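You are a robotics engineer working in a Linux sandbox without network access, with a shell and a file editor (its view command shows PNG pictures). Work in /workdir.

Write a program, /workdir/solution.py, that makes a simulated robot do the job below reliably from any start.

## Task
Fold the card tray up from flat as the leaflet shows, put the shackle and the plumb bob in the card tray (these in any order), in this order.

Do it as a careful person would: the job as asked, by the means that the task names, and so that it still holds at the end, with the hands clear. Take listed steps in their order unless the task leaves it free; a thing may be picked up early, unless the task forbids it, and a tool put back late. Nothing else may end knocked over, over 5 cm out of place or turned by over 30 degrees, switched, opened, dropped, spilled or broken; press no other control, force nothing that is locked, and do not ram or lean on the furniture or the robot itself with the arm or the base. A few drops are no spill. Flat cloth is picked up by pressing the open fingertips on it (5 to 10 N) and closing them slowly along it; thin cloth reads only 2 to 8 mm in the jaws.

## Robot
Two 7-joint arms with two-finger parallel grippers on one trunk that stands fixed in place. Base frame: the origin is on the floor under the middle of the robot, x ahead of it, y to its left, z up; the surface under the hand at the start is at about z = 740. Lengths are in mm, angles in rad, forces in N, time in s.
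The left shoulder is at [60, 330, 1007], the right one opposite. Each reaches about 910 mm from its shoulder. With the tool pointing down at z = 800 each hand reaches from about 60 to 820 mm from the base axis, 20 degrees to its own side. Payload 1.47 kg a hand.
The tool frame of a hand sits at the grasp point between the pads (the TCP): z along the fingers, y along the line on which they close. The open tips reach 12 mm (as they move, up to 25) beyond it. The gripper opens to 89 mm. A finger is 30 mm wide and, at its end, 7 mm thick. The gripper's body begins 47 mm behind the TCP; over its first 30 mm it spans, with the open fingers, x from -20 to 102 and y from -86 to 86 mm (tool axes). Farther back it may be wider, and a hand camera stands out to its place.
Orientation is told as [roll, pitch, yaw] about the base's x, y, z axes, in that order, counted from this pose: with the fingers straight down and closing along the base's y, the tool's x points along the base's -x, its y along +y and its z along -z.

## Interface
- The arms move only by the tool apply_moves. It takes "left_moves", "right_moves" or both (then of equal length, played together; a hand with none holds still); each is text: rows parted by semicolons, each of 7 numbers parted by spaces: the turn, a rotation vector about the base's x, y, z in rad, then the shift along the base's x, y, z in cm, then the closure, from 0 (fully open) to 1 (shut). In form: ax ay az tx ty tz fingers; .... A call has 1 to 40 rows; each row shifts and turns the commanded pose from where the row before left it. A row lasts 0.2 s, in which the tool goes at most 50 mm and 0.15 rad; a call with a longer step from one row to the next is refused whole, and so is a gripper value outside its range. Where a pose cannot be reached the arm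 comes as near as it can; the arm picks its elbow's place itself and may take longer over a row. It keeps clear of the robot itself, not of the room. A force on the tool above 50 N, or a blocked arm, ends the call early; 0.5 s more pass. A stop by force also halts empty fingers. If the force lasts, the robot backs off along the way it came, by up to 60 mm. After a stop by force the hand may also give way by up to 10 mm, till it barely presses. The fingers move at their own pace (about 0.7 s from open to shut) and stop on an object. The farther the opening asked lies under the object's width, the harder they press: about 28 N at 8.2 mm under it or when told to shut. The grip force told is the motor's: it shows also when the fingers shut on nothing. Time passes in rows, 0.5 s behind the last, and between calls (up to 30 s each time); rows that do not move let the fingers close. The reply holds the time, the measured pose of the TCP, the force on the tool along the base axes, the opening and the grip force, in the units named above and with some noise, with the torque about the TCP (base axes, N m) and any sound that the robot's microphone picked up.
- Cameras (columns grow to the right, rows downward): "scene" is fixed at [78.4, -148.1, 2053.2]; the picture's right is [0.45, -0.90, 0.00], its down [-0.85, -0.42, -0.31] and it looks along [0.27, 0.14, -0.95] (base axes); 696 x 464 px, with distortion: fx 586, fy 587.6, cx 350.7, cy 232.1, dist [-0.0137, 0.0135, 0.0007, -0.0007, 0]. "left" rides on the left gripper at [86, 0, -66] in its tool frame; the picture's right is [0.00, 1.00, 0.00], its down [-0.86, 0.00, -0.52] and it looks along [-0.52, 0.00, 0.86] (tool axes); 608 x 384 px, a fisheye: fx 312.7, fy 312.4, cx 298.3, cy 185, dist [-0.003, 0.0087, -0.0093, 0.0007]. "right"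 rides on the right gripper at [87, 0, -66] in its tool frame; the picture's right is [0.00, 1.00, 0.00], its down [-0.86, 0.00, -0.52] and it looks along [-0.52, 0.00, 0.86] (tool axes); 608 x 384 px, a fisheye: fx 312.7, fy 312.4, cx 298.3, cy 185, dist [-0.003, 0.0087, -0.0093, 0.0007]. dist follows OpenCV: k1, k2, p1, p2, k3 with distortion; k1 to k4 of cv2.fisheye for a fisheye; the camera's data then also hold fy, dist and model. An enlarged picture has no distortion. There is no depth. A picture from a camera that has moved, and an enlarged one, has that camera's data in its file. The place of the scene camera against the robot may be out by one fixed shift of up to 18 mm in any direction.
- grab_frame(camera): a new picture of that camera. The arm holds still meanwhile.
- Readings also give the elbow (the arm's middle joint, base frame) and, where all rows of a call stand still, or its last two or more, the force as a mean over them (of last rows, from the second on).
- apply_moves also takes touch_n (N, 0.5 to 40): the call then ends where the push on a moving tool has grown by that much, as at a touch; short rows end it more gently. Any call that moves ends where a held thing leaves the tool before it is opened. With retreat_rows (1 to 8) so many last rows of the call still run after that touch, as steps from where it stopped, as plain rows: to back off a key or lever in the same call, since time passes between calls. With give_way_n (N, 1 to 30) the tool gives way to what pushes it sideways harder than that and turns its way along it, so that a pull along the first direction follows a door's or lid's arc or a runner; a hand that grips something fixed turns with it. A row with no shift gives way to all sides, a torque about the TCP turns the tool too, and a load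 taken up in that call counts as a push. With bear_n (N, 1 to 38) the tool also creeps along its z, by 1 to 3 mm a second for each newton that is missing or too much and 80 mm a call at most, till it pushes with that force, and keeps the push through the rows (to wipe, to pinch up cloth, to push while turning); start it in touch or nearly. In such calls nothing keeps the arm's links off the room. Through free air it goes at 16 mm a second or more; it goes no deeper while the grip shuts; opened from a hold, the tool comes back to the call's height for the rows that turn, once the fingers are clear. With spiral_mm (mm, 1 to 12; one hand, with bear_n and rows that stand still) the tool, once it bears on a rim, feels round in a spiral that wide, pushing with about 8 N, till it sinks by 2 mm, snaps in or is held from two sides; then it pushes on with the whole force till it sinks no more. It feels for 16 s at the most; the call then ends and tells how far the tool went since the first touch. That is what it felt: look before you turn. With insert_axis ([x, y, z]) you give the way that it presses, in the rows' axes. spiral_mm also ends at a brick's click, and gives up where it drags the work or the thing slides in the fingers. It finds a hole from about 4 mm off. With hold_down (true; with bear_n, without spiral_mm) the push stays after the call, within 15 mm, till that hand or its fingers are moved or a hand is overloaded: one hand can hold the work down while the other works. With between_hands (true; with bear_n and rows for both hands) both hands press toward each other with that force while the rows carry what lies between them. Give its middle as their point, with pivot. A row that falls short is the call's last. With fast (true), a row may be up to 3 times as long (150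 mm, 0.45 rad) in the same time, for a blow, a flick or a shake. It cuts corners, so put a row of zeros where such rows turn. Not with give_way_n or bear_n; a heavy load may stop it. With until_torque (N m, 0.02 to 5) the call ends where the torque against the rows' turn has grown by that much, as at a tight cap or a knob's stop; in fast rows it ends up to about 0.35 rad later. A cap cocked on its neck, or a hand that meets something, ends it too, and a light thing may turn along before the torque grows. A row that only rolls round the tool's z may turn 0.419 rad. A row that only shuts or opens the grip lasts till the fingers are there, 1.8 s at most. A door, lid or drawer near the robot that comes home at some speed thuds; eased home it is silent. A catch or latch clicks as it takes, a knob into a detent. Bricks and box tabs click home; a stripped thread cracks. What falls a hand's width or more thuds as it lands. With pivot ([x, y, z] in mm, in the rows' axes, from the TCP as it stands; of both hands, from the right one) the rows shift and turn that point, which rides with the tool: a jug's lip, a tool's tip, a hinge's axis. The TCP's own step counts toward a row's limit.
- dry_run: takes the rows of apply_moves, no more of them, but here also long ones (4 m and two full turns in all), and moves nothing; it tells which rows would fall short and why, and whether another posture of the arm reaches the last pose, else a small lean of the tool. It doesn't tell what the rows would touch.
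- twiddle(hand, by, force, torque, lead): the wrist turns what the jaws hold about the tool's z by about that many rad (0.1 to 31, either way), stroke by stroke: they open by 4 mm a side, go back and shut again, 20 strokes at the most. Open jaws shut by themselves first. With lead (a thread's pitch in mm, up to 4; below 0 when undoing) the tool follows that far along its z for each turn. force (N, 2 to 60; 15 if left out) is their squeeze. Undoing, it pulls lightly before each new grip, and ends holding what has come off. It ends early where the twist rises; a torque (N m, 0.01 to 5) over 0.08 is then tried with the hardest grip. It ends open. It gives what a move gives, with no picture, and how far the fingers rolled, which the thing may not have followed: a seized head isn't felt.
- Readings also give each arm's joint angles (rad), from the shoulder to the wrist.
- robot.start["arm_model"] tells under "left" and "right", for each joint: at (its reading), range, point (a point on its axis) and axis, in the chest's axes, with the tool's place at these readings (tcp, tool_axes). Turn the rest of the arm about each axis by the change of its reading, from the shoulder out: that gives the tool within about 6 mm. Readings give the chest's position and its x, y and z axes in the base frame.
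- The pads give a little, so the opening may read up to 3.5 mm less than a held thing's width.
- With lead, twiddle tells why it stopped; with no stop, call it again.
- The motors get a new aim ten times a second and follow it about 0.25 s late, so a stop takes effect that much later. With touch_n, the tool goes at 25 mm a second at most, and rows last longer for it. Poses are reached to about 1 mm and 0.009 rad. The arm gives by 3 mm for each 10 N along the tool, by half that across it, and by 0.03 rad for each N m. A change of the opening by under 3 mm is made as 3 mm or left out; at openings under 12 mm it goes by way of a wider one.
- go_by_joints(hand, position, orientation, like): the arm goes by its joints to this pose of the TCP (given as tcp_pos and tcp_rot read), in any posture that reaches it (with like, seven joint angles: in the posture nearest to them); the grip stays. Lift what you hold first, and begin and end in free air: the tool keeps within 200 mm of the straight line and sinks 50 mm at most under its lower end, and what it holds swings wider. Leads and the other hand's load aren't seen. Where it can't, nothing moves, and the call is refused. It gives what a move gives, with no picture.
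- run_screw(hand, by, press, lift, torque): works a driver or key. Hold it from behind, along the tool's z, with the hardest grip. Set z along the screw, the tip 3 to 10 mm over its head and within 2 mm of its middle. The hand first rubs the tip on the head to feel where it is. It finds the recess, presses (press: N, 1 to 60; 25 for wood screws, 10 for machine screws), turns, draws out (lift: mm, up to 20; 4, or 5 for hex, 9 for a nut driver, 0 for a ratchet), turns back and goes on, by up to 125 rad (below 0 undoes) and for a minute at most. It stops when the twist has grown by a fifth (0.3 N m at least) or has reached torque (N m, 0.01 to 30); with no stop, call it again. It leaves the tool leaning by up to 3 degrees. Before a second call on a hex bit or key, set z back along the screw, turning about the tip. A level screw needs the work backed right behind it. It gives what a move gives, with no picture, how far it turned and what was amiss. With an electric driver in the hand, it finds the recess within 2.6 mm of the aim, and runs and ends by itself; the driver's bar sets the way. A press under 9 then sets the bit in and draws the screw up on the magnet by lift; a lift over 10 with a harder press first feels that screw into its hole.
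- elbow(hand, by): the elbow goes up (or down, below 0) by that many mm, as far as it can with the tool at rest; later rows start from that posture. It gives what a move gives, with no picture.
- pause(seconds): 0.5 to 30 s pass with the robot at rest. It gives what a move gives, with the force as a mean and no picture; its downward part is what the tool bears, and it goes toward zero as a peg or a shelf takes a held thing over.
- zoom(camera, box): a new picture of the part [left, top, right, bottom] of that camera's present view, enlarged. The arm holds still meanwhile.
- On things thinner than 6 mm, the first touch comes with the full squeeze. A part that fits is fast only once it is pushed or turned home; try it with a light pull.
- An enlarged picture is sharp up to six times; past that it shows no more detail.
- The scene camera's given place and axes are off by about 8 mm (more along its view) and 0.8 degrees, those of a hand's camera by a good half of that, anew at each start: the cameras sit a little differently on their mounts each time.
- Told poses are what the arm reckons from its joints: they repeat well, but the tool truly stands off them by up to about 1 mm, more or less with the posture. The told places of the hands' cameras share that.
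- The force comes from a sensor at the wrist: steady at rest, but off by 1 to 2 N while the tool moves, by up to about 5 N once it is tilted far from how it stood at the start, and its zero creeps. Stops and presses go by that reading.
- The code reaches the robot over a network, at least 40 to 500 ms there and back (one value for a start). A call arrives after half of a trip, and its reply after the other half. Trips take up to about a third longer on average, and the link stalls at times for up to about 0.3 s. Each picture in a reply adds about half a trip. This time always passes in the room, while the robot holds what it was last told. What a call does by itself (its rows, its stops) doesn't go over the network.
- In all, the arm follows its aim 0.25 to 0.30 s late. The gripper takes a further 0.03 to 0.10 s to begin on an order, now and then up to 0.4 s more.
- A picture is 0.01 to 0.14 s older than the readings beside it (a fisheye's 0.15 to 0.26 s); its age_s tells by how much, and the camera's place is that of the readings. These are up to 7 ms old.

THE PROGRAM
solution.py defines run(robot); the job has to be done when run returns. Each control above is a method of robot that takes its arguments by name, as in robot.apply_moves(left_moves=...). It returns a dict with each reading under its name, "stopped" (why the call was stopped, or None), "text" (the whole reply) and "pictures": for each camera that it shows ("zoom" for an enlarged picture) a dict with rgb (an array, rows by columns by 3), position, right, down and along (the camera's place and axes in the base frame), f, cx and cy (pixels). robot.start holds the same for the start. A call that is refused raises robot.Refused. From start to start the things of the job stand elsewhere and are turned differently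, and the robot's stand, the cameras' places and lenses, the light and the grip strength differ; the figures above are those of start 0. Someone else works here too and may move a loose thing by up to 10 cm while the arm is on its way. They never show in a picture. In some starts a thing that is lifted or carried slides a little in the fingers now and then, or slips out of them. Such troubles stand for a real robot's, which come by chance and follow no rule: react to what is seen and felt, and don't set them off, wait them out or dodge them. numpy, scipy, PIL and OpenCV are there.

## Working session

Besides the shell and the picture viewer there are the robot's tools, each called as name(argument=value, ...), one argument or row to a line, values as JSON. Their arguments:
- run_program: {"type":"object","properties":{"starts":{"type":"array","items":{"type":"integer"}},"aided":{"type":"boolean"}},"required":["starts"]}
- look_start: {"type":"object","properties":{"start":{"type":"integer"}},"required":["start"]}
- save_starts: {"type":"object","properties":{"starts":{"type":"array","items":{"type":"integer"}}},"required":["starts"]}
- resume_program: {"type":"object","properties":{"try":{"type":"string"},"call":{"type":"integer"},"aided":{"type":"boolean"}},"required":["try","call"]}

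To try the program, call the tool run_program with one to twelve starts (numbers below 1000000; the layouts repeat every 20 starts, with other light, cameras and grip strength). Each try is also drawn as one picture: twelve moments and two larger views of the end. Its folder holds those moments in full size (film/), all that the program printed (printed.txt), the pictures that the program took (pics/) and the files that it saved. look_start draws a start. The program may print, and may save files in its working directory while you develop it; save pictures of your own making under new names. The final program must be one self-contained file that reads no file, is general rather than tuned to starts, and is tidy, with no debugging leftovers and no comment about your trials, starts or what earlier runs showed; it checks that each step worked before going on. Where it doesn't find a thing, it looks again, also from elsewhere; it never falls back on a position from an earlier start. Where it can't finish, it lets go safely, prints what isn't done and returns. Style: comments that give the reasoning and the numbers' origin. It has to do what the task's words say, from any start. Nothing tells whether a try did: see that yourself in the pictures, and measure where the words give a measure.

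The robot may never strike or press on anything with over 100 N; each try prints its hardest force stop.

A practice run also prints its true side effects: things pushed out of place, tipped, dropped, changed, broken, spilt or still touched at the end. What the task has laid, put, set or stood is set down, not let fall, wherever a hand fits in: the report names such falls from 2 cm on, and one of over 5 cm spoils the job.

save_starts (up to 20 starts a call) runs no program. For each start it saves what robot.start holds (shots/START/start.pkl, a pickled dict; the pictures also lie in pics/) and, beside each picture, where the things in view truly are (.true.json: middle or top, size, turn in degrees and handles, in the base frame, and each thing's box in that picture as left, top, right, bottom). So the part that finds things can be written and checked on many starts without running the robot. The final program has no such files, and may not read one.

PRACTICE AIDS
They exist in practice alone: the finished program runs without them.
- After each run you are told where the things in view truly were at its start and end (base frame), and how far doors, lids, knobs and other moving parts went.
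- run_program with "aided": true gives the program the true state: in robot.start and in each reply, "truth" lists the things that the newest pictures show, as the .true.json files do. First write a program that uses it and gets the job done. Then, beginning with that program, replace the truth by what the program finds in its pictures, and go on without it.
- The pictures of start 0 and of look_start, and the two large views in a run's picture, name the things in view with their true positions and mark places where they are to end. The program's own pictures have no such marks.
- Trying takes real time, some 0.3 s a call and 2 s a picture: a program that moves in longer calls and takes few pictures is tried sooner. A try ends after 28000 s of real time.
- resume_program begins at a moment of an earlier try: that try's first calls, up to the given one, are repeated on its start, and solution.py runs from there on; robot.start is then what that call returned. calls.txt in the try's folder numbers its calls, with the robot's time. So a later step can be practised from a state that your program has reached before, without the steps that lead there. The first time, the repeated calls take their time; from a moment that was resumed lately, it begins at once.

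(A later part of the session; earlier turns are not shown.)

```bash
cd /workdir; cat src/a_core.py src/c_plan.py
```

```text
"""Fold the card tray up from flat, then put the shackle and the plumb bob into it.

Lengths are in mm, angles in degrees. A hand's pose is the vector
[x, y, z, yaw, lean_x, lean_y, gap]: the TCP, the turn about the fingers' axis, how far the
gripper's body leans toward +x and +y, and the opening.
"""
import collections
import contextlib
import functools
import itertools
import re

import cv2
import numpy as np
from scipy.spatial.transform import Rotation

HANDS = ('left', 'right')
TABLE_Z = 740.                    # from the robot's description, like the next three
CAMERA = np.array([87., 0., -66.])    # the hand's camera in the tool's frame
OPEN = 88.8                       # the widest opening
TIP = 7.0                         # thickness of a fingertip
PIN_FORCE = 25.                   # its friction holds the 10 N that the card is creased with
FINGERS_DOWN = np.diag([-1., 1., -1.])
LEFT_SHOULDER, RIGHT_SHOULDER = np.array([60., 330.]), np.array([60., -330.])
REACH = 725.                      # from a shoulder to a wrist over the table, seen from above
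ELBOW_Y = 315.                    # a wall may stand right beside a shoulder, so the elbows stay inside

# The hands' usual yaws; each wrist can turn about 150 degrees to either side of them.
LEFT_YAW = 270.                   # left hand, closing across the tray, camera out to the left
WALL_YAW = -90.                   # right hand, closing across the tray
END_YAW = -180.                   # right hand, closing along the tray, camera on the far side

# The blank, measured in top views of it. Tray frame: x across (away from the robot), y along
# (to the left), z up from the table. The hinges lie in the middle of the card's thickness.
CARD = 3.1
WALL_HINGE, WALL = 56.5, 48.0     # long walls
EAR_HINGE = 85.0
END_HINGE, OUTER, RIDGE, INNER = 89.0, 47.2, 7.0, 47.3    # the three panels of an end flap
BLANK_END = END_HINGE + OUTER + RIDGE + INNER
HIGH = 150.                       # TCP height that clears a standing end flap (105 mm)
LOW = 100.                        # and one that clears the walls (52 mm)
BOARD_HALF, BOARD_THICK = np.array([60., 110.]), 9.0


class Failed(Exception):
    """A step did not come out as planned."""


def cos(angle):
    return np.cos(np.radians(angle))


def sin(angle):
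    return np.sin(np.radians(angle))


def wrap(angle, period=360.):
    return (angle + period / 2) % period - period / 2


def spin(points, angle):
    """Points (..., 2) turned about the origin; the angle broadcasts over the leading axes."""
    points = np.asarray(points, float)
    x, y = points[..., 0], points[..., 1]
    return np.stack([x * cos(angle) - y * sin(angle), x * sin(angle) + y * cos(angle)], -1)


def tool_axes(yaw, lean_x=0., lean_y=0.):
    lean = Rotation.from_rotvec(np.radians([-lean_y, lean_x, 0.]))
    return (lean * Rotation.from_rotvec([0., 0., np.radians(yaw)])).as_matrix() @ FINGERS_DOWN


def finger_reach(gap):
    """How far the tips stand beyond the TCP: they swing on links of 55 mm."""
    return np.sqrt(55. ** 2 - (gap / 2 - 9.) ** 2) - 29.5


def changed(pose, up=0., gap=None):
    """The same pose, higher or with another opening."""
    return np.r_[pose[:2], pose[2] + up, pose[3:6], pose[6] if gap is None else gap]


class Frame:
    """A frame that lies on the table."""

    def __init__(self, x, y, yaw, z):
        self.xy, self.yaw, self.z = np.array([x, y], float), float(yaw), float(z)

    def to_base(self, points):
        points = np.asarray(points, float)
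        return np.concatenate([self.xy + spin(points, self.yaw), self.z + points[..., 2:]], -1)

    def pose(self, point, yaw, lean=(0, 0), gap=0., side=None, back=0.):
        """The pose that has the middle between the fingertips at the point. With side, the point
        is the pad's lower edge of the finger that lies that way, or `back` mm behind that pad."""
        lean = spin(lean, self.yaw)
        axes = tool_axes(yaw + self.yaw, *lean)
        offset = 0.
        if side is not None:
            offset = np.sign(axes[:2, 1] @ spin(side, self.yaw)) * (gap / 2 + back)
        tcp = self.to_base(point) - axes @ [0., offset, finger_reach(gap)]
        return np.r_[tcp, yaw + self.yaw, lean, gap]


class Linkage:
    """An arm's joints, as robot.start describes them."""

    def __init__(self, start, hand):
        model, chest = start['arm_model'][hand], np.array(start['chest axes'])
        self.readings = np.array(model['at'])
        self.points = np.array(model['point'] + [model['tcp']]) @ chest + start['chest position']
        self.directions = np.array(model['axis'] + model['tool_axes']) @ chest

    def place(self, joints):
        """The points on the seven axes and the TCP; the directions of these axes and the tool's."""
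        points, directions = self.points.copy(), self.directions.copy()
        for i, change in enumerate(joints - self.readings):
            turn = Rotation.from_rotvec(directions[i] * change)
            points[i:] = points[i] + turn.apply(points[i:] - points[i])
            directions[i:] = turn.apply(directions[i:])
        return points, directions

    def posture(self, pose, joints):
        """Joint angles near the given ones that reach the pose with the elbow inside the shoulders."""
        for _ in range(60):
            points, directions = self.place(joints)
            axes, elbow = directions[:7], points[3]
            turn = Rotation.from_matrix(tool_axes(*pose[3:6]) @ directions[7:]).as_rotvec()
            inward = np.clip(elbow[1], -ELBOW_Y, ELBOW_Y) - elbow[1]
            error = np.r_[(pose[:3] - points[7]) / 300, turn, inward / 300]
            rates = np.c_[np.cross(axes, points[7] - points[:7]) / 300, axes,
                          np.cross(axes, elbow - points[:7])[:, 1] * (np.arange(7) < 3) * (inward != 0) / 300]
            change = np.linalg.solve(rates @ rates.T + 1e-3 * np.eye(7), rates @ error)
            joints = joints + change * min(1, 0.2 / max(np.abs(change).max(), 1e-9))
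        return joints


class Arms:
    """Moves the hands through poses and keeps track of where they are told to be."""

    def __init__(self, robot):
        self.robot = robot
        self.reading = robot.start
        self.linkages = {hand: Linkage(robot.start, hand) for hand in HANDS}
        self.aim = {hand: np.r_[np.zeros(6), OPEN] for hand in HANDS}
        self.clicks = 0
        self.carrying = False
        self.leaning = None       # the hand that pins the card
        self.pin_force = 0.
        self.take_measured(HANDS)

    def gap(self, hand):
        return self.reading[hand + '_finger_gap']

    def force(self, hand):
        return np.array(self.reading.get(hand + '_mean force', self.reading[hand + '_force']))

    def take_measured(self, hands):
        for hand in hands:
            axes = Rotation.from_euler('xyz', self.reading[hand + '_tcp_rot']).as_matrix()
            up = axes[:, 2]
            lean = up[:2] * np.degrees(np.arctan2(np.hypot(*up[:2]), up[2])) / max(np.hypot(*up[:2]), 1e-9)
            twist = (tool_axes(0., *lean) @ FINGERS_DOWN).T @ axes
            yaw, before = np.degrees(np.arctan2(twist[1, 0], twist[0, 0])), self.aim[hand]
            self.aim[hand] = np.r_[self.reading[hand + '_tcp_pos'], before[3] + wrap(yaw - before[3]), lean, before[6]]

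    def fly(self, hand, pose):
        """Goes by the joints to a pose high over the table. Rows let the elbow drift outward on long
        ways, and an arm may begin with its wrist wound to the other end; this sets the elbow up and
        inward, and the wrist where its range fits the job."""
        now = self.aim[hand]
        if now[2] < TABLE_Z + HIGH - 5 or now[6] != pose[6]:
            self.move(**{hand: changed(now, max(0, TABLE_Z + HIGH - now[2]), pose[6])}, rest=1)
        shoulder, sign = (LEFT_SHOULDER, -1) if hand == 'left' else (RIGHT_SHOULDER, 1)
        bearing = np.arctan2(*(pose[:2] - shoulder)[::-1])
        plain = np.array([sign * bearing, 0., 0., 2., 0., 1.2, sign * (bearing - np.radians(pose[3])) - np.pi])
        orientation = Rotation.from_matrix(tool_axes(*pose[3:6]) @ FINGERS_DOWN).as_euler('xyz')
        try:
            stopped = self.robot.go_by_joints(hand=hand, position=pose[:3].tolist(), orientation=orientation.tolist(),
                                              like=self.linkages[hand].posture(pose, plain).tolist())['stopped']
        except self.robot.Refused:
            return self.travel(**{hand: pose})
        self.reading = self.robot.pause(seconds=0.5)      # a picture is up to 0.26 s older than its readings
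        self.aim[hand] = pose
        self.take_measured([hand])
        if stopped:
            raise Failed(stopped)

    def _rows(self, paths, step, rest):
        """Cuts the paths into rows. Gives each hand's poses and the leg that each row is part of."""
        now = {hand: self.aim[hand] for hand in paths}
        poses, legs = {hand: [] for hand in paths}, []
        for leg in range(max(len(path) for path in paths.values())):
            goal = {hand: path[min(leg, len(path) - 1)] for hand, path in paths.items()}
            # A row may turn 0.15 rad; 7.5 degrees stay below that.
            count = max(max(np.linalg.norm(goal[h][:3] - now[h][:3]) / step,
                            np.linalg.norm(goal[h][3:6] - now[h][3:6]) / 7.5) for h in paths)
            count = max(1, int(np.ceil(count)))
            for hand in paths:
                poses[hand] += [changed(now[hand] + (goal[hand] - now[hand]) * (i + 1) / count, gap=goal[hand][6])
                                for i in range(count)]
            legs += [leg] * count
            now = goal
        return {hand: poses[hand] + [now[hand]] * rest for hand in paths}, legs + legs[-1:] * rest

    def _text(self, hand, poses):
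        rows = []
        for a, b in zip([self.aim[hand]] + poses, poses):
            turn = Rotation.from_matrix(tool_axes(*b[3:6]) @ tool_axes(*a[3:6]).T).as_rotvec()
            row = np.r_[turn, (b[:3] - a[:3]) / 10, np.clip(1 - b[6] / OPEN, 0, 1)]
            rows.append(' '.join('%.5f' % value for value in row))
        return ';'.join(rows)

    def move(self, left=None, right=None, step=40., rest=0, **options):
        """Takes the hands through their poses together, by `step` mm a row at most, and then
        keeps still for `rest` rows. Gives True where touch_n ended the move."""
        paths = {hand: np.atleast_2d(path) for hand, path in zip(HANDS, (left, right)) if path is not None}
        if self.leaning in paths:
            self.leaning = None
        poses, legs = self._rows(paths, step, rest)
        for first in range(0, len(legs), 40):
            part = {hand: poses[hand][first:first + 40] for hand in paths}
            reply = self.robot.apply_moves(**{h + '_moves': self._text(h, part[h]) for h in paths}, **options)
            self.reading = reply
            self.clicks += sum(line.count('click') for line in reply['text'].split('\n') if 'heard' in line)
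            for hand in paths:
                self.aim[hand] = part[hand][-1]
            stopped, short = reply['stopped'], re.search(r'.*out of reach.*', reply['text'])
            if stopped or short or 'bear_n' in options:
                self.take_measured(HANDS if stopped else paths)
            if short:
                raise Failed(short.group(0))
            if not stopped:
                continue
            touched = 'as much as was asked' in stopped
            # Card that slides off an open finger counts as a lost load, which is no harm.
            if not touched and ('held thing' not in stopped or self.carrying):
                self.carrying &= 'held thing' not in stopped
                raise Failed(stopped)
            if self.leaning:      # a stop sets both hands' aims to where they are
                self.lean_on(self.leaning, self.pin_force)
            if touched:
                return True
            leg = legs[min(first + int(re.search(r'row (\d+)', stopped).group(1)), len(legs)) - 1]
            return self.move(**{hand: path[min(leg, len(path) - 1):] for hand, path in paths.items()},
                             step=step, rest=rest, **options)
        return False

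    def travel(self, left=None, right=None):
        """A move that ends in free air, where the measured pose is the one to go on from."""
        self.move(left, right, rest=2)
        self.take_measured([hand for hand, path in zip(HANDS, (left, right)) if path is not None])

    def press(self, hands, force, rest=2):
        """The hands sink straight down till each bears with that force."""
        self.move(**{hand: self.aim[hand] for hand in hands}, rest=rest, bear_n=force, insert_axis=[0, 0, -1])

    def lean_on(self, hand, force):
        """A hand that touches the card bears down on it and stays so. Its aim is left under the
        surface and the arm's own give (0.3 mm for each N) makes the force, which is steadier than
        a controlled push. The arm also bends sideways; that push is taken off the card."""
        self.leaning = None
        for _ in range(5):
            lack = np.array([0, 0, force]) - self.force(hand)
            if np.abs(lack).max() < 3.5:
                break
            self.move(**{hand: self.aim[hand] - np.r_[lack * (0.4, 0.4, 0.33), 0, 0, 0, 0]}, step=3, rest=3)
        self.leaning, self.pin_force = hand, force

    def rise(self, hands, z):
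        """Straight up, gently at first, till the TCPs are at least at height z."""
        if self.leaning in hands:     # first the arm unbends, or the finger would drag the card
            hand = self.leaning
            self.move(**{hand: np.r_[self.reading[hand + '_tcp_pos'], self.aim[hand][3:]]}, step=4)
        self.travel(**{hand: [changed(self.aim[hand], up) for up in (8, 16, max(16, z - self.aim[hand][2]))]
                       for hand in hands})

    def feel_table(self, hand, pose, depth=12.):
        """Lowers a hand from its pose till it touches; gives how far it sank."""
        if not self.move(**{hand: changed(pose, -depth)}, step=3, touch_n=3):
            raise Failed('the finger did not meet the table')
        return pose[2] - self.aim[hand][2]


# ---------------------------------------------------------------------------------------------
# Where on the table to work

def along_outline(corners, spacing):
    corners = np.asarray(corners, float)
    return np.vstack([np.linspace(a, b, int(np.linalg.norm(b - a) / spacing) + 1, endpoint=False)
                      for a, b in zip(corners, np.roll(corners, -1, 0))])


QUARTER = np.array([(104.5, 85), (101, 113), (87, 138), (58, 138), (51, 193)])
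HALF = np.vstack([QUARTER, QUARTER[::-1] * [-1, 1]])
OUTLINE = along_outline(np.vstack([HALF, -HALF]), 22)
NOTCH = np.array([54., 138.])     # the inside corner between an ear's end and the flap's side


class Table:
    """What limits the room on the table. Places are arrays (..., 3) of x, y and yaw."""

    def __init__(self, edge, leaflet, board):
        self.edge = edge          # x of the near edge
        self.leaflet = leaflet    # a frame on the leaflet's foot whose x points into it
        self.board = board

    @staticmethod
    def spots(places, points):
        return places[..., None, :2] + spin(points, places[..., None, 2])

    def off_leaflet(self, places, points):
        return -spin(self.spots(places, points) - self.leaflet.xy, -self.leaflet.yaw)[..., 0].max(-1)

    def off_board(self, places, points):
        out = np.abs(spin(self.spots(places, points) - self.board.xy, -self.board.yaw)) - BOARD_HALF
        return (np.linalg.norm(np.maximum(out, 0), axis=-1) + np.minimum(out.max(-1), 0)).min(-1)

    def off_edge(self, places, points):
        return self.spots(places, points)[..., 0].min(-1) - self.edge

    def off_shoulder(self, places, points, shoulder=LEFT_SHOULDER):
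        return np.linalg.norm(self.spots(places, points) - shoulder, axis=-1).min(-1)

    def room_for_walls(self, places):
        """The least room to spare while the long walls are folded."""
        return np.min([
            self.off_board(places, OUTLINE) - 12,
            self.off_leaflet(places, OUTLINE) - 20,
            self.off_leaflet(places, [(172, -20), (172, 50)]),    # knuckle of the hand at the far wall
            self.off_edge(places, [(-80, 0)]) - 8,                # the near wall is pressed on here
            self.off_shoulder(places, [(-187, 0), (-235, -65)]) - 190,    # right wrist past the left arm
            REACH - self.off_shoulder(places, [(205, 85)]),       # left wrist, leaning out at the far wall
            REACH - self.off_shoulder(places, [(0, 0)], RIGHT_SHOULDER),
        ], 0)

    def room_for_ends(self, places):
        """The least room to spare while the right end is folded and the tray is turned round."""
        sweep = spin((0, 200), np.arange(0, 200, 8.))
        return np.min([
            self.off_board(places, sweep) - 12,
            self.off_board(places, [(-20, -225), (0, -225), (20, -225)]) - 10,    # finger past the flap
            self.off_leaflet(places, [(176, -150), (135, 0)]),    # hand camera at the far ear
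            self.off_edge(places, [(-WALL_HINGE, -EAR_HINGE), (-WALL_HINGE, EAR_HINGE)]) - 5,
            REACH - END_HINGE - self.off_shoulder(places, [(0, 0)], RIGHT_SHOULDER),
            self.off_shoulder(places, [(-116, -114)], RIGHT_SHOULDER) - 395,      # right elbow at the near ear
        ], 0)

    def best_place(self, needed, wanted=None):
        """The place with 10 mm to spare for what is needed (and for what is wanted, if that can be
        had too) that lies nearest to where both arms move most freely."""
        places = np.stack(np.meshgrid(np.arange(300., 600, 5), np.arange(0., 300, 5), np.arange(-16., 17, 4)), -1)
        places = places.reshape(-1, 3)
        cost = (((places - (440, 150, 4)) / (30, 40, 5)) ** 2).sum(1) + np.minimum(needed(places) - 10, 0) ** 2
        if wanted:
            cost += np.minimum(np.minimum(wanted(places) - 10, 0) ** 2 / 4, 20)
        return places[cost.argmin()]

    def lack_for_fingers(self, places, side):
        """The summed squares of the room that is missing for two fingers in the blank's notches."""
        left = (NOTCH + 14) * (side, 1)
        to_left, to_right = self.off_shoulder(places, [left]), self.off_shoulder(places, [-left], RIGHT_SHOULDER)
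        room = [self.off_board(places, [left, -left]) - 30, (self.off_leaflet(places, [left, -left]) - 45) * 2,
                (self.off_edge(places, [left, -left]) - 20) / 10,
                (to_left - 255) * 2, (to_right - 330) / 2, REACH - 35 - to_left, REACH - 35 - to_right]
        return (np.minimum(room, 0) ** 2).sum(0)

    def way_to(self, start, goal, tries):
        """Plans three legs from start to goal (either way round: the blank's ends are alike) that
        keep off the board, the leaflet and the table's edge. Gives the side of the notch that the
        left hand takes, and the places as far as that side serves. The more slides it has
        taken so far, the more a change of sides costs."""
        random = np.random.default_rng(0)
        choices = []
        for turn in wrap(goal[2] - start[2] + np.array([0., 180.])):
            if abs(turn) > 140:
                continue
            ways = np.repeat(np.linspace(np.r_[start[:2], goal[2] - turn], goal, 4)[None], 2000, 0)
            ways[1:, 1:3, :2] += random.normal(size=(1999, 2, 2)) * random.uniform(0, 70, (1999, 1, 1))
            ways[1:, 1:3, 2] = goal[2] - turn + turn * np.sort(random.uniform(-0.4, 1.4, (1999, 2))).clip(0, 1)
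            legs, steps = np.linspace(ways[:, :-1], ways[:, 1:], 5, axis=2), np.diff(ways, axis=1)
            room = [self.off_board(legs, OUTLINE) - 20, self.off_leaflet(legs, OUTLINE) - 20,
                    self.off_edge(legs, [(0, 0)]) - 55]
            common = (np.minimum(room, 0) ** 2).sum((0, 2, 3)) / 3 + np.linalg.norm(steps, axis=-1).sum(1)
            # In a turn the fingers have to push on the flaps' sides: they would slip past an ear.
            own = {side: self.lack_for_fingers(legs, side).max(-1) + 1e6 * (side * steps[..., 2] < -3) for side in (1, -1)}
            for sides in itertools.product((1, -1), repeat=3):
                changes = np.flatnonzero(np.diff(sides))
                parts = ways[:, :np.r_[changes, 2][0] + 2]
                # The first 10 mm of a slide go into the play between fingers and card.
                too_short = np.linalg.norm((parts[:, -1] - parts[:, 0]) * (1, 1, 2.5), axis=-1) < 30
                cost = (common + sum(own[side][:, leg] for leg, side in enumerate(sides))
                        + len(changes) * (250 * 2 ** tries + 1e4 * too_short))
                choices.append((cost.min(), sides[0], parts[cost.argmin()]))
        return min(choices, key=lambda choice: choice[0])[1:]
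```

```bash
cd /workdir; cat src/b_see.py
```

```text
# ---------------------------------------------------------------------------------------------
# Seeing
#
# Pictures of the right hand's camera are redrawn as plans of the table. A model of the thing
# looked for is drawn into the same plan, and moved and folded till the two agree.

FAR, NEAR = 1, -1
RIGHT, LEFT = -1, 1
# The tray's shape is a vector: x, y, yaw, and then the angles of its creases at these indices.
WALLS = {FAR: 3, NEAR: 4}
EARS = {(FAR, RIGHT): 5, (NEAR, RIGHT): 6, (FAR, LEFT): 7, (NEAR, LEFT): 8}
FLAPS = {RIGHT: [9, 10, 11], LEFT: [12, 13, 14]}      # outer wall, ridge, inner wall
TURNED_ROUND = [0, 1, 2, 4, 3, 8, 7, 6, 5, 12, 13, 14, 9, 10, 11]
# Angles of a wall and its two ears; pressing the wall onto the floor bends the ears outward.
WALL_STAGES = [(wall, 0, 0) for wall in range(0, 101, 5)] + [(wall, -43, -43) for wall in range(60, 131, 5)]
# Shapes that an end flap goes through on its way from flat to latched.
FLAP_STAGES = np.array([(0, 0, 0), (0, 8, 25), (47, 14, 27), (51, 38, 27), (70, 62, 60), (89, 91, 88)], float)


def tray_faces(shape):
    """The card's faces as (corners, outward normal, colour) in the tray's frame. The colour's
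    channels are those of Eyes.card_in: card at all, card that faces up, dark cut edge or slot."""
    faces = []

    def panel(origin, along, across, outline, cuts):
        normal = np.cross(along, across)
        outline = np.array(outline, float)
        middle = origin + outline @ [along, across]
        for way in (normal, -normal):
            faces.append((middle + way * CARD / 2, way, (1, np.clip(way[2] * 2 - 0.3, 0, 1), 0)))
        for i in cuts:
            run = outline[i] - outline[i - 1]
            way = (run[1] * along - run[0] * across) / np.linalg.norm(run)
            corners = middle[[i - 1, i, i, i - 1]] + np.outer([1, 1, -1, -1], normal * CARD / 2)
            faces.append((corners, way, (1, np.clip(way[2] * 2 - 1, 0, 0.5), 1)))

    def strip(length, half, half_at_end):    # it laps over its hinges, which closes the bends
        return [(-1.5, -half), (length, -half_at_end), (length, half_at_end), (-1.5, half)]

    x, y, z = np.eye(3)
    panel(z * CARD / 2 - y * END_HINGE, y, x, strip(2 * END_HINGE, WALL_HINGE, WALL_HINGE), [])
    for side, end in EARS:
        slot = [(side * across, end * along, CARD + 0.1) for across, along in ((18, 80), (42, 80), (42, 84), (18, 84))]
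        faces.append((np.array(slot), z, (0, 0, 1)))
    for side, index in WALLS.items():
        hinge = x * side * WALL_HINGE + z * CARD / 2
        up, inward = x * side * cos(shape[index]) + z * sin(shape[index]), z * cos(shape[index]) - x * side * sin(shape[index])
        panel(hinge, up, y, strip(WALL, EAR_HINGE, EAR_HINGE), [2])
        for end in (RIGHT, LEFT):
            angle = shape[EARS[side, end]]
            panel(hinge + y * end * EAR_HINGE, y * end * cos(angle) + inward * sin(angle), up,
                  [(-1.5, 4), (53, 4), (53, 30.5), (28, 44.5), (-1.5, 46)], [1, 2, 3, 4])
    for end, indices in FLAPS.items():
        hinge = y * end * END_HINGE + z * CARD / 2
        panels = ((OUTER, 1.5, 58, 58, [1, 3]), (RIDGE, 1.5, 54, 54, []), (INNER, 0, 54, 51, [1, 2, 3]))
        for angle, (length, lap, half, half_at_end, cuts) in zip(np.cumsum(shape[indices]), panels):
            along = y * end * cos(angle) + z * sin(angle)
            panel(hinge, along, x, strip(length + lap, half, half_at_end), cuts)
            hinge = hinge + along * length
    return faces


def board_faces(_):
    corners = [(x * BOARD_HALF[0], y * BOARD_HALF[1], BOARD_THICK) for x, y in ((1, 1), (1, -1), (-1, -1), (-1, 1))]
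    return [(np.array(corners), None, (1, 1, 0))]


def rod(start, end, radius, end_radius=None, colour=(1, 0, 0), sides=12):
    """A level round bar or cone. The colour's channels are steel and brass."""
    start, end = np.array(start, float), np.array(end, float)
    across = np.cross(end - start, (0, 0, 1))
    angles = np.arange(sides) * 360 / sides
    ring = np.outer(cos(angles), across / np.linalg.norm(across)) + np.outer(sin(angles), (0, 0, 1))
    return np.vstack([start + ring * radius, end + ring * (radius if end_radius is None else end_radius)]), None, colour


def shackle_faces(_):
    """Measured in close views. x runs from the pin to the bow; the pin's head points to -y."""
    bow = [(-28.5, -17)] + [(10.5 + 17 * cos(a), 17 * sin(a)) for a in range(-90, 91, 30)] + [(-28.5, 17)]
    bow = [(x, y, 8.3 - x / 10) for x, y in bow]
    pin = [rod((-28.5, a, 11), (-28.5, b, 11), radius)
           for a, b, radius in ((-22, 24, 5.5), (-22.5, -11.5, 11), (11.5, 22.5, 11), (-35, -24, 7))]
    return [rod(a, b, 5.5) for a, b in zip(bow, bow[1:])] + pin


def bob_faces(_):
    """Measured in close views. x runs from the point to the knob; the body is a hexagon."""
    return [rod((-49.5, 0, 12), (-19.5, 0, 12), 0.5, 12), rod((-19.5, 0, 12), (19.5, 0, 12), 13, sides=6),
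            rod((20, 0, 12), (26, 0, 12), 4.5, colour=(0, 1, 0)), rod((26, 0, 12), (32, 0, 12), 8, colour=(0, 1, 0))]


class Model:
    """A thing to look for: its faces for a given shape, and the height of what it lies on."""

    def __init__(self, faces, z):
        self.faces, self.z = functools.lru_cache(32)(lambda angles: faces(np.r_[0, 0, 0, angles])), z

    def placed(self, shape):
        """All corners and normals in the base frame, with each face's span of corners and colour."""
        corners, normals, colours = zip(*self.faces(tuple(shape[3:])))
        ends = np.cumsum([len(face) for face in corners])
        normals = np.array([np.zeros(3) if normal is None else normal for normal in normals])
        return (Frame(*shape[:3], self.z).to_base(np.vstack(corners)), Frame(0, 0, shape[2], 0).to_base(normals),
                np.c_[np.r_[0, ends[:-1]], ends], np.array(colours, float))


def camera_of(picture, mount):
    """The camera's place and axes, corrected by how it sits on its mount (mm and degrees)."""
    axes = np.array([picture['right'], picture['down'], picture['along']])
    return picture['position'] + mount[:3] @ axes, Rotation.from_rotvec(np.radians(mount[3:])).as_matrix() @ axes


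class Plan:
    """Channels of a fisheye picture on a level grid; rows run along x and columns along y."""

    def __init__(self, picture, channels, mount, centre, half, z, step):
        self.picture, self.z, self.step = picture, z, step
        self.corner = np.asarray(centre, float) - half
        self.position, self.axes = camera_of(picture, mount)
        self.grid = self.corner + step * np.moveaxis(np.indices(np.int32(2 * np.ones(2) * half / step)), 0, -1)
        ray = (np.dstack([self.grid, np.full(self.grid.shape[:2], z)]) - self.position) @ self.axes.T
        out = np.hypot(ray[..., 0], ray[..., 1]) + 1e-9
        angle = np.arctan2(out, ray[..., 2])
        bent = angle * np.polyval([*picture['dist'][3::-1], 1], angle ** 2) / out
        column = np.float32(picture['cx'] + picture['f'] * bent * ray[..., 0])
        row = np.float32(picture['cy'] + picture['fy'] * bent * ray[..., 1])
        self.seen = cv2.remap(cv2.GaussianBlur(channels, (0, 0), step / 3), column, row, cv2.INTER_LINEAR)
        # The open fingers hide two bands that slant outward from row 235 on; the palm begins at row 370.
        aside = np.abs(column - picture['cx'])
        finger = (row > 218) & (aside > 82) & (aside < 175 + 0.9 * (row - 235))
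        inside = (row > 2) & (row < 352) & (column > 2) & (column < channels.shape[1] - 3) & (angle < 1.05)
        self.valid = np.float32(inside & ~finger)

    def hide(self, frame, half):
        self.valid *= (np.abs(spin(self.grid - frame.xy, -frame.yaw)) > half).any(-1)

    def draw(self, placed, mount=None):
        """What the plan would show of a model; with a mount, if the camera sat that way."""
        corners, normals, spans, colours = placed
        position, axes = (self.position, self.axes) if mount is None else camera_of(self.picture, mount)
        rays = (corners - position) @ axes.T @ self.axes
        spots = self.position[:2] + rays[:, :2] * (self.z - self.position[2]) / rays[:, 2:]
        pixels = np.int32(np.round((spots - self.corner)[:, ::-1] / self.step * 16))
        middles = np.add.reduceat(corners, spans[:, 0]) / np.diff(spans)
        facing = ((position - middles) * normals).sum(1) >= 0
        canvas = np.zeros(self.seen.shape, np.uint8)
        for i in np.argsort(middles[:, 2] - 1e-3 * np.linalg.norm(position - middles, axis=1)):
            if facing[i]:
                hull = cv2.convexHull(pixels[spans[i, 0]:spans[i, 1]])
                cv2.fillConvexPoly(canvas, hull, (colours[i] * 255).tolist(), cv2.LINE_AA, 4)
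        return np.float32(canvas) / 255

    def misfit(self, placed, blur, mount=None):
        difference = (self.draw(placed, mount) - self.seen) * self.valid[..., None]
        every = max(1, int(blur / self.step))
        return cv2.GaussianBlur(difference, (0, 0), blur / self.step)[::every, ::every].ravel() * every * self.step

    def search(self, model, shape, yaws):
        """Slides the model over the plan at each yaw. Gives the best shape."""
        middle = self.grid[len(self.grid) // 2, self.grid.shape[1] // 2]
        evidence = (self.seen[..., :2] - 0.5) * self.valid[..., None]
        best = (-np.inf, shape)
        for yaw in yaws:
            drawn = self.draw(model.placed(np.r_[middle, yaw, shape[3:]]))[..., :2]
            rim = cv2.dilate(drawn.max(-1), np.ones((9, 9))) - drawn.max(-1)    # wide areas of the colour don't match
            score = sum(cv2.filter2D(evidence[..., i], -1, drawn[..., i] - rim, borderType=cv2.BORDER_CONSTANT)
                        for i in range(2))
            at = np.unravel_index(score.argmax(), score.shape)
            if score[at] > best[0]:
                best = (score[at], np.r_[self.grid[at], yaw, shape[3:]])
        return best[1]

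    def match(self, model, shape, channel=0):
        """The part of the model that shows as it should, less the part of its rim that does too.
        Up to a third of the model may be out of view."""
        drawn = self.draw(model.placed(shape))[..., channel]
        rim = (cv2.dilate(drawn, np.ones((11, 11))) - cv2.dilate(drawn, np.ones((3, 3)))) * self.valid
        shown = self.seen[..., channel] * self.valid
        return ((shown * drawn).sum() / max((drawn * self.valid).sum(), drawn.sum() * 2 / 3, 1)
                - (shown * rim).sum() / max(rim.sum(), 1))


def least_squares(misfit, start, steps, blurs, spread=np.inf):
    """Gauss-Newton over the entries whose step is not 0, from blurred plans to sharp ones.
    `spread` is how far each entry is expected to be from its start."""
    free = np.flatnonzero(steps)
    scale, values = np.asarray(steps, float)[free], np.array(start, float)
    prior = 20 * (scale / np.broadcast_to(spread, values.shape)[free]) ** 2    # a misfit of 20 mm² is one sigma
    for blur in blurs:
        here = misfit(values, blur)
        rates = np.array([misfit(values + step, blur) - misfit(values - step, blur)
                          for step in np.diag(steps)[free]]) / 2
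        curvature = np.float64(rates @ rates.T) + np.diag(prior)
        change = np.linalg.solve(curvature + 1e-3 * np.diag(np.diag(curvature)) + 0.05 * np.eye(len(free)),
                                 rates @ here + prior * (values - start)[free] / scale)
        values[free] -= np.clip(change, -8, 8) * scale
    return values


def fit(plans, model, shape, creases=(), blurs=(5, 5, 3, 3, 1.5, 1.5), turn=0.4):
    """Refines a thing's place and the angles of the given creases."""
    def misfit(values, blur):
        placed = model.placed(values)
        return np.concatenate([plan.misfit(placed, blur) for plan in plans])

    steps, spread = np.zeros(len(shape)), np.full(len(shape), 10.)
    steps[:3], spread[:3], steps[list(creases)] = (1, 1, turn), np.inf, 2
    return least_squares(misfit, shape, steps, blurs, spread)


def ramp(values, low, high):
    return np.clip((values - low) / (high - low), 0, 1)


class Eyes:
    """Finds the things of the job in pictures."""

    def __init__(self):
        self.tray_model = Model(tray_faces, TABLE_Z)
        self.mount = np.zeros(6)
        self.card = None          # the card's colour measures under this light
        self.board = None

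    @staticmethod
    def colours(picture):
        """Three log ratios that don't depend on brightness, and the log of the brightness.
        Yellowness: the weight 0.85 cancels sheen and shade, and card lies 0.065 above the table's wood.
        Green: card that faces up lies 0.08 above the wood.
        Blue: grey lies 0.45 above card, and brass 0.8 below it."""
        red, green, blue = np.moveaxis(np.log(cv2.GaussianBlur(np.float32(picture['rgb']), (0, 0), 0.7) + 4), -1, 0)
        return np.dstack([green - red - 0.85 * (blue - green), green - red, blue - red, green])

    def card_in(self, picture):
        yellow, green, blue, _ = np.moveaxis(self.colours(picture) - self.card, -1, 0)
        light = np.log(np.float32(picture['rgb']).mean(-1) + 4)
        dark = cv2.morphologyEx(light, cv2.MORPH_BLACKHAT, cv2.getStructuringElement(cv2.MORPH_ELLIPSE, (9, 9)))
        channels = np.dstack([ramp(yellow, -0.055, -0.015), ramp(green, -0.065, -0.02), ramp(dark, 0.05, 0.4)])
        return np.float32(channels * ramp(blue, 0.25, 0.15)[..., None])

    def metal_in(self, picture):
        _, _, blue, light = np.moveaxis(self.colours(picture) - self.card, -1, 0)
        steel = ramp(blue, 0.06, 0.22) * ramp(light, -1.3, -1.0)      # the fingers are grey too, but nearly black
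        return np.float32(np.dstack([steel, ramp(blue, -0.3, -0.5), 0 * blue]))

    def brown_and_white_in(self, picture):
        _, _, blue, light = np.moveaxis(self.colours(picture) - self.card, -1, 0)
        return np.float32(np.dstack([ramp(blue, 0.25, 0.12), ramp(blue, 0.12, 0.25)]) * ramp(light, -1.4, -1)[..., None])

    def mosaic(self, pictures, channels_in):
        """One coarse plan of the whole table from several pictures; the nearest view counts most."""
        plans = [Plan(picture, channels_in(picture), self.mount, (500, 20), (400, 480), TABLE_Z, 3) for picture in pictures]
        weights = [plan.valid / (np.linalg.norm(plan.grid - plan.position[:2], axis=-1) + 200) ** 4 for plan in plans]
        whole = plans[0]
        whole.seen = np.float32(sum(plan.seen * weight[..., None] for plan, weight in zip(plans, weights))
                                / (sum(weights)[..., None] + 1e-30))
        whole.valid = np.float32(sum(weights) > 0)
        return whole

    def find_blank(self, pictures):
        """Finds the flat blank, or None, and learns the card's colour from it."""
        colours = self.mosaic(pictures, self.colours)
        middle = (np.abs(colours.grid - (500, 0)) < (110, 330)).all(-1) & (colours.valid > 0)
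        self.card = np.percentile(colours.seen[middle], 25, axis=0) + (0.075, 0.085, 0.09, 0.4)    # most of that is wood
        card = self.mosaic(pictures, self.card_in)
        blank = fit([card], self.tray_model, card.search(self.tray_model, np.zeros(15), range(-90, 90, 5)), blurs=(6, 4, 4))
        if card.match(self.tray_model, blank) < 0.45:
            return None
        inside = card.draw(self.tray_model.placed(blank))[..., 0]
        self.card = np.median(colours.seen[inside * card.valid > 0.9], axis=0)
        return blank

    def find_board(self, pictures, blank):
        """Finds the board that the things lie on, or None."""
        card, model = self.mosaic(pictures, self.card_in), Model(board_faces, TABLE_Z)
        card.valid *= 1 - cv2.dilate(card.draw(self.tray_model.placed(blank))[..., 0], np.ones((3, 3)))
        board = fit([card], model, card.search(model, np.zeros(3), range(-90, 90, 6)), blurs=(6, 4, 4), turn=1)
        self.board = Frame(*board, TABLE_Z) if card.match(model, board) > 0.3 else None
        return self.board

    def find_table(self, pictures):
        """The table's near edge runs along y; it is where brown begins. The leaflet's foot is the
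        line with most brown before it and white behind."""
        plan = self.mosaic(pictures, self.brown_and_white_in)
        ahead = np.abs(plan.grid[0, :, 1] - 100) < 250
        edge = plan.grid[np.cumsum((0.5 * plan.valid - plan.seen[..., 0])[:120, ahead].sum(1)).argmax(), 0, 0]
        best = (15, Frame(900, 0, 0, TABLE_Z))    # a foot shorter than 15 samples of 6 mm is none
        for yaw in range(-36, 37):
            spots = Frame(0, 100, yaw, 0).to_base(np.moveaxis(np.mgrid[400:900:2, -500:500:6, :1], 0, -1)[:, :, 0])
            row, column = np.moveaxis(np.float32((spots[..., :2] - plan.corner) / plan.step), -1, 0)
            brown, white = np.moveaxis(cv2.remap(plan.seen, column, row, cv2.INTER_LINEAR), -1, 0)
            score = (np.minimum(brown[:-8], brown[3:-5]) * np.minimum(white[5:-3], white[8:])).sum(1)
            if score.max() > best[0]:
                best = (score.max(), Frame(*spots[score.argmax() + 4, len(spots[0]) // 2, :2], yaw, TABLE_Z))
        return Table(edge + 10, best[1], self.board)      # the edge is seen from afar, to about 10 mm

    def tray_plans(self, pictures, shape, half=(190, 250), step=1.5):
        plans = [Plan(picture, self.card_in(picture), self.mount, shape[:2], half, TABLE_Z, step) for picture in pictures]
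        for plan in plans:        # the board is as yellow as card
            plan.hide(self.board, BOARD_HALF + 12)
        return plans

    def calibrate(self, pictures, blank):
        """Views of the blank from all sides agree only with the camera's true place on its mount,
        which is off by some 4 mm and 0.5 degrees."""
        def misfit(values, blur):
            placed = self.tray_model.placed(np.r_[values[:3], blank[3:]])
            return np.concatenate([plan.misfit(placed, blur, values[3:]) for plan in plans])

        plans = self.tray_plans(pictures, blank, 240)
        values = least_squares(misfit, np.r_[blank[:3], self.mount], [1, 1, 0.4, 1, 1, 1.5, 0.2, 0.2, 0.4],
                               (6, 6, 3, 3, 1.5, 1.5, 1.5), [np.inf] * 3 + [4] * 3 + [0.5] * 3)
        self.mount = values[3:]
        return np.r_[values[:3], blank[3:]]

    def find_tray(self, picture, shape):
        """A coarse search, for a tray that may have been moved and turned."""
        plan, = self.tray_plans([picture], shape, (300, 350), 3)
        return plan.search(self.tray_model, shape, shape[2] + np.arange(-180, 180, 5))

    def measure_tray(self, pictures, shape, walls=(), ears=(), flap=False):
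        """Measures the tray's place, and the angles of the named walls and right ears and of the
        right flap. Gives the shape and how well it matches."""
        def choose(indices, choices):
            def cost(angles):
                shape[indices] = angles
                placed = self.tray_model.placed(shape)
                return sum(np.square(plan.misfit(placed, 1.5)).sum() for plan in plans)
            shape[indices] = min(choices, key=cost)

        plans = self.tray_plans(pictures, shape)
        shape = fit(plans, self.tray_model, shape, blurs=(8, 8, 5, 3))
        creases = [WALLS[side] for side in walls] + [EARS[side, RIGHT] for side in ears] + FLAPS[RIGHT] * flap
        for side in walls:
            choose([WALLS[side], EARS[side, RIGHT], EARS[side, LEFT]], WALL_STAGES)
        for side in ears:
            choose(EARS[side, RIGHT], range(-60, 121, 6))
        if flap:
            choose(FLAPS[RIGHT], np.vstack([np.linspace(a, b, 8) for a, b in zip(FLAP_STAGES, FLAP_STAGES[1:])]))
        shape = fit(plans, self.tray_model, shape, creases, (3, 3, 1.5, 1.5, 1.5))
        return shape, min(plan.match(self.tray_model, shape) for plan in plans)

    def find_thing(self, picture, kind, near, radius, z):
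        """Looks for a thing that lies at height z. Gives its frame and how well it matches."""
        model, channels = Model(kind.faces, z), self.metal_in(picture)
        coarse = Plan(picture, channels, self.mount, near, radius + 50, z + 12, 1.5)
        shape = coarse.search(model, np.zeros(3), range(0, 360, 8))
        fine = Plan(picture, channels, self.mount, shape[:2], 70, z + 12, 0.6)
        shape = fit([fine], model, shape, blurs=(3, 3, 2, 1, 1), turn=1.5)
        # A leg of the shackle looks much like the bob's body; a little brass tells them apart.
        shows_knob = not kind.brass or fine.match(model, shape, channel=1) > 0.08
        return Frame(*shape, z), fine.match(model, shape) * shows_knob
```

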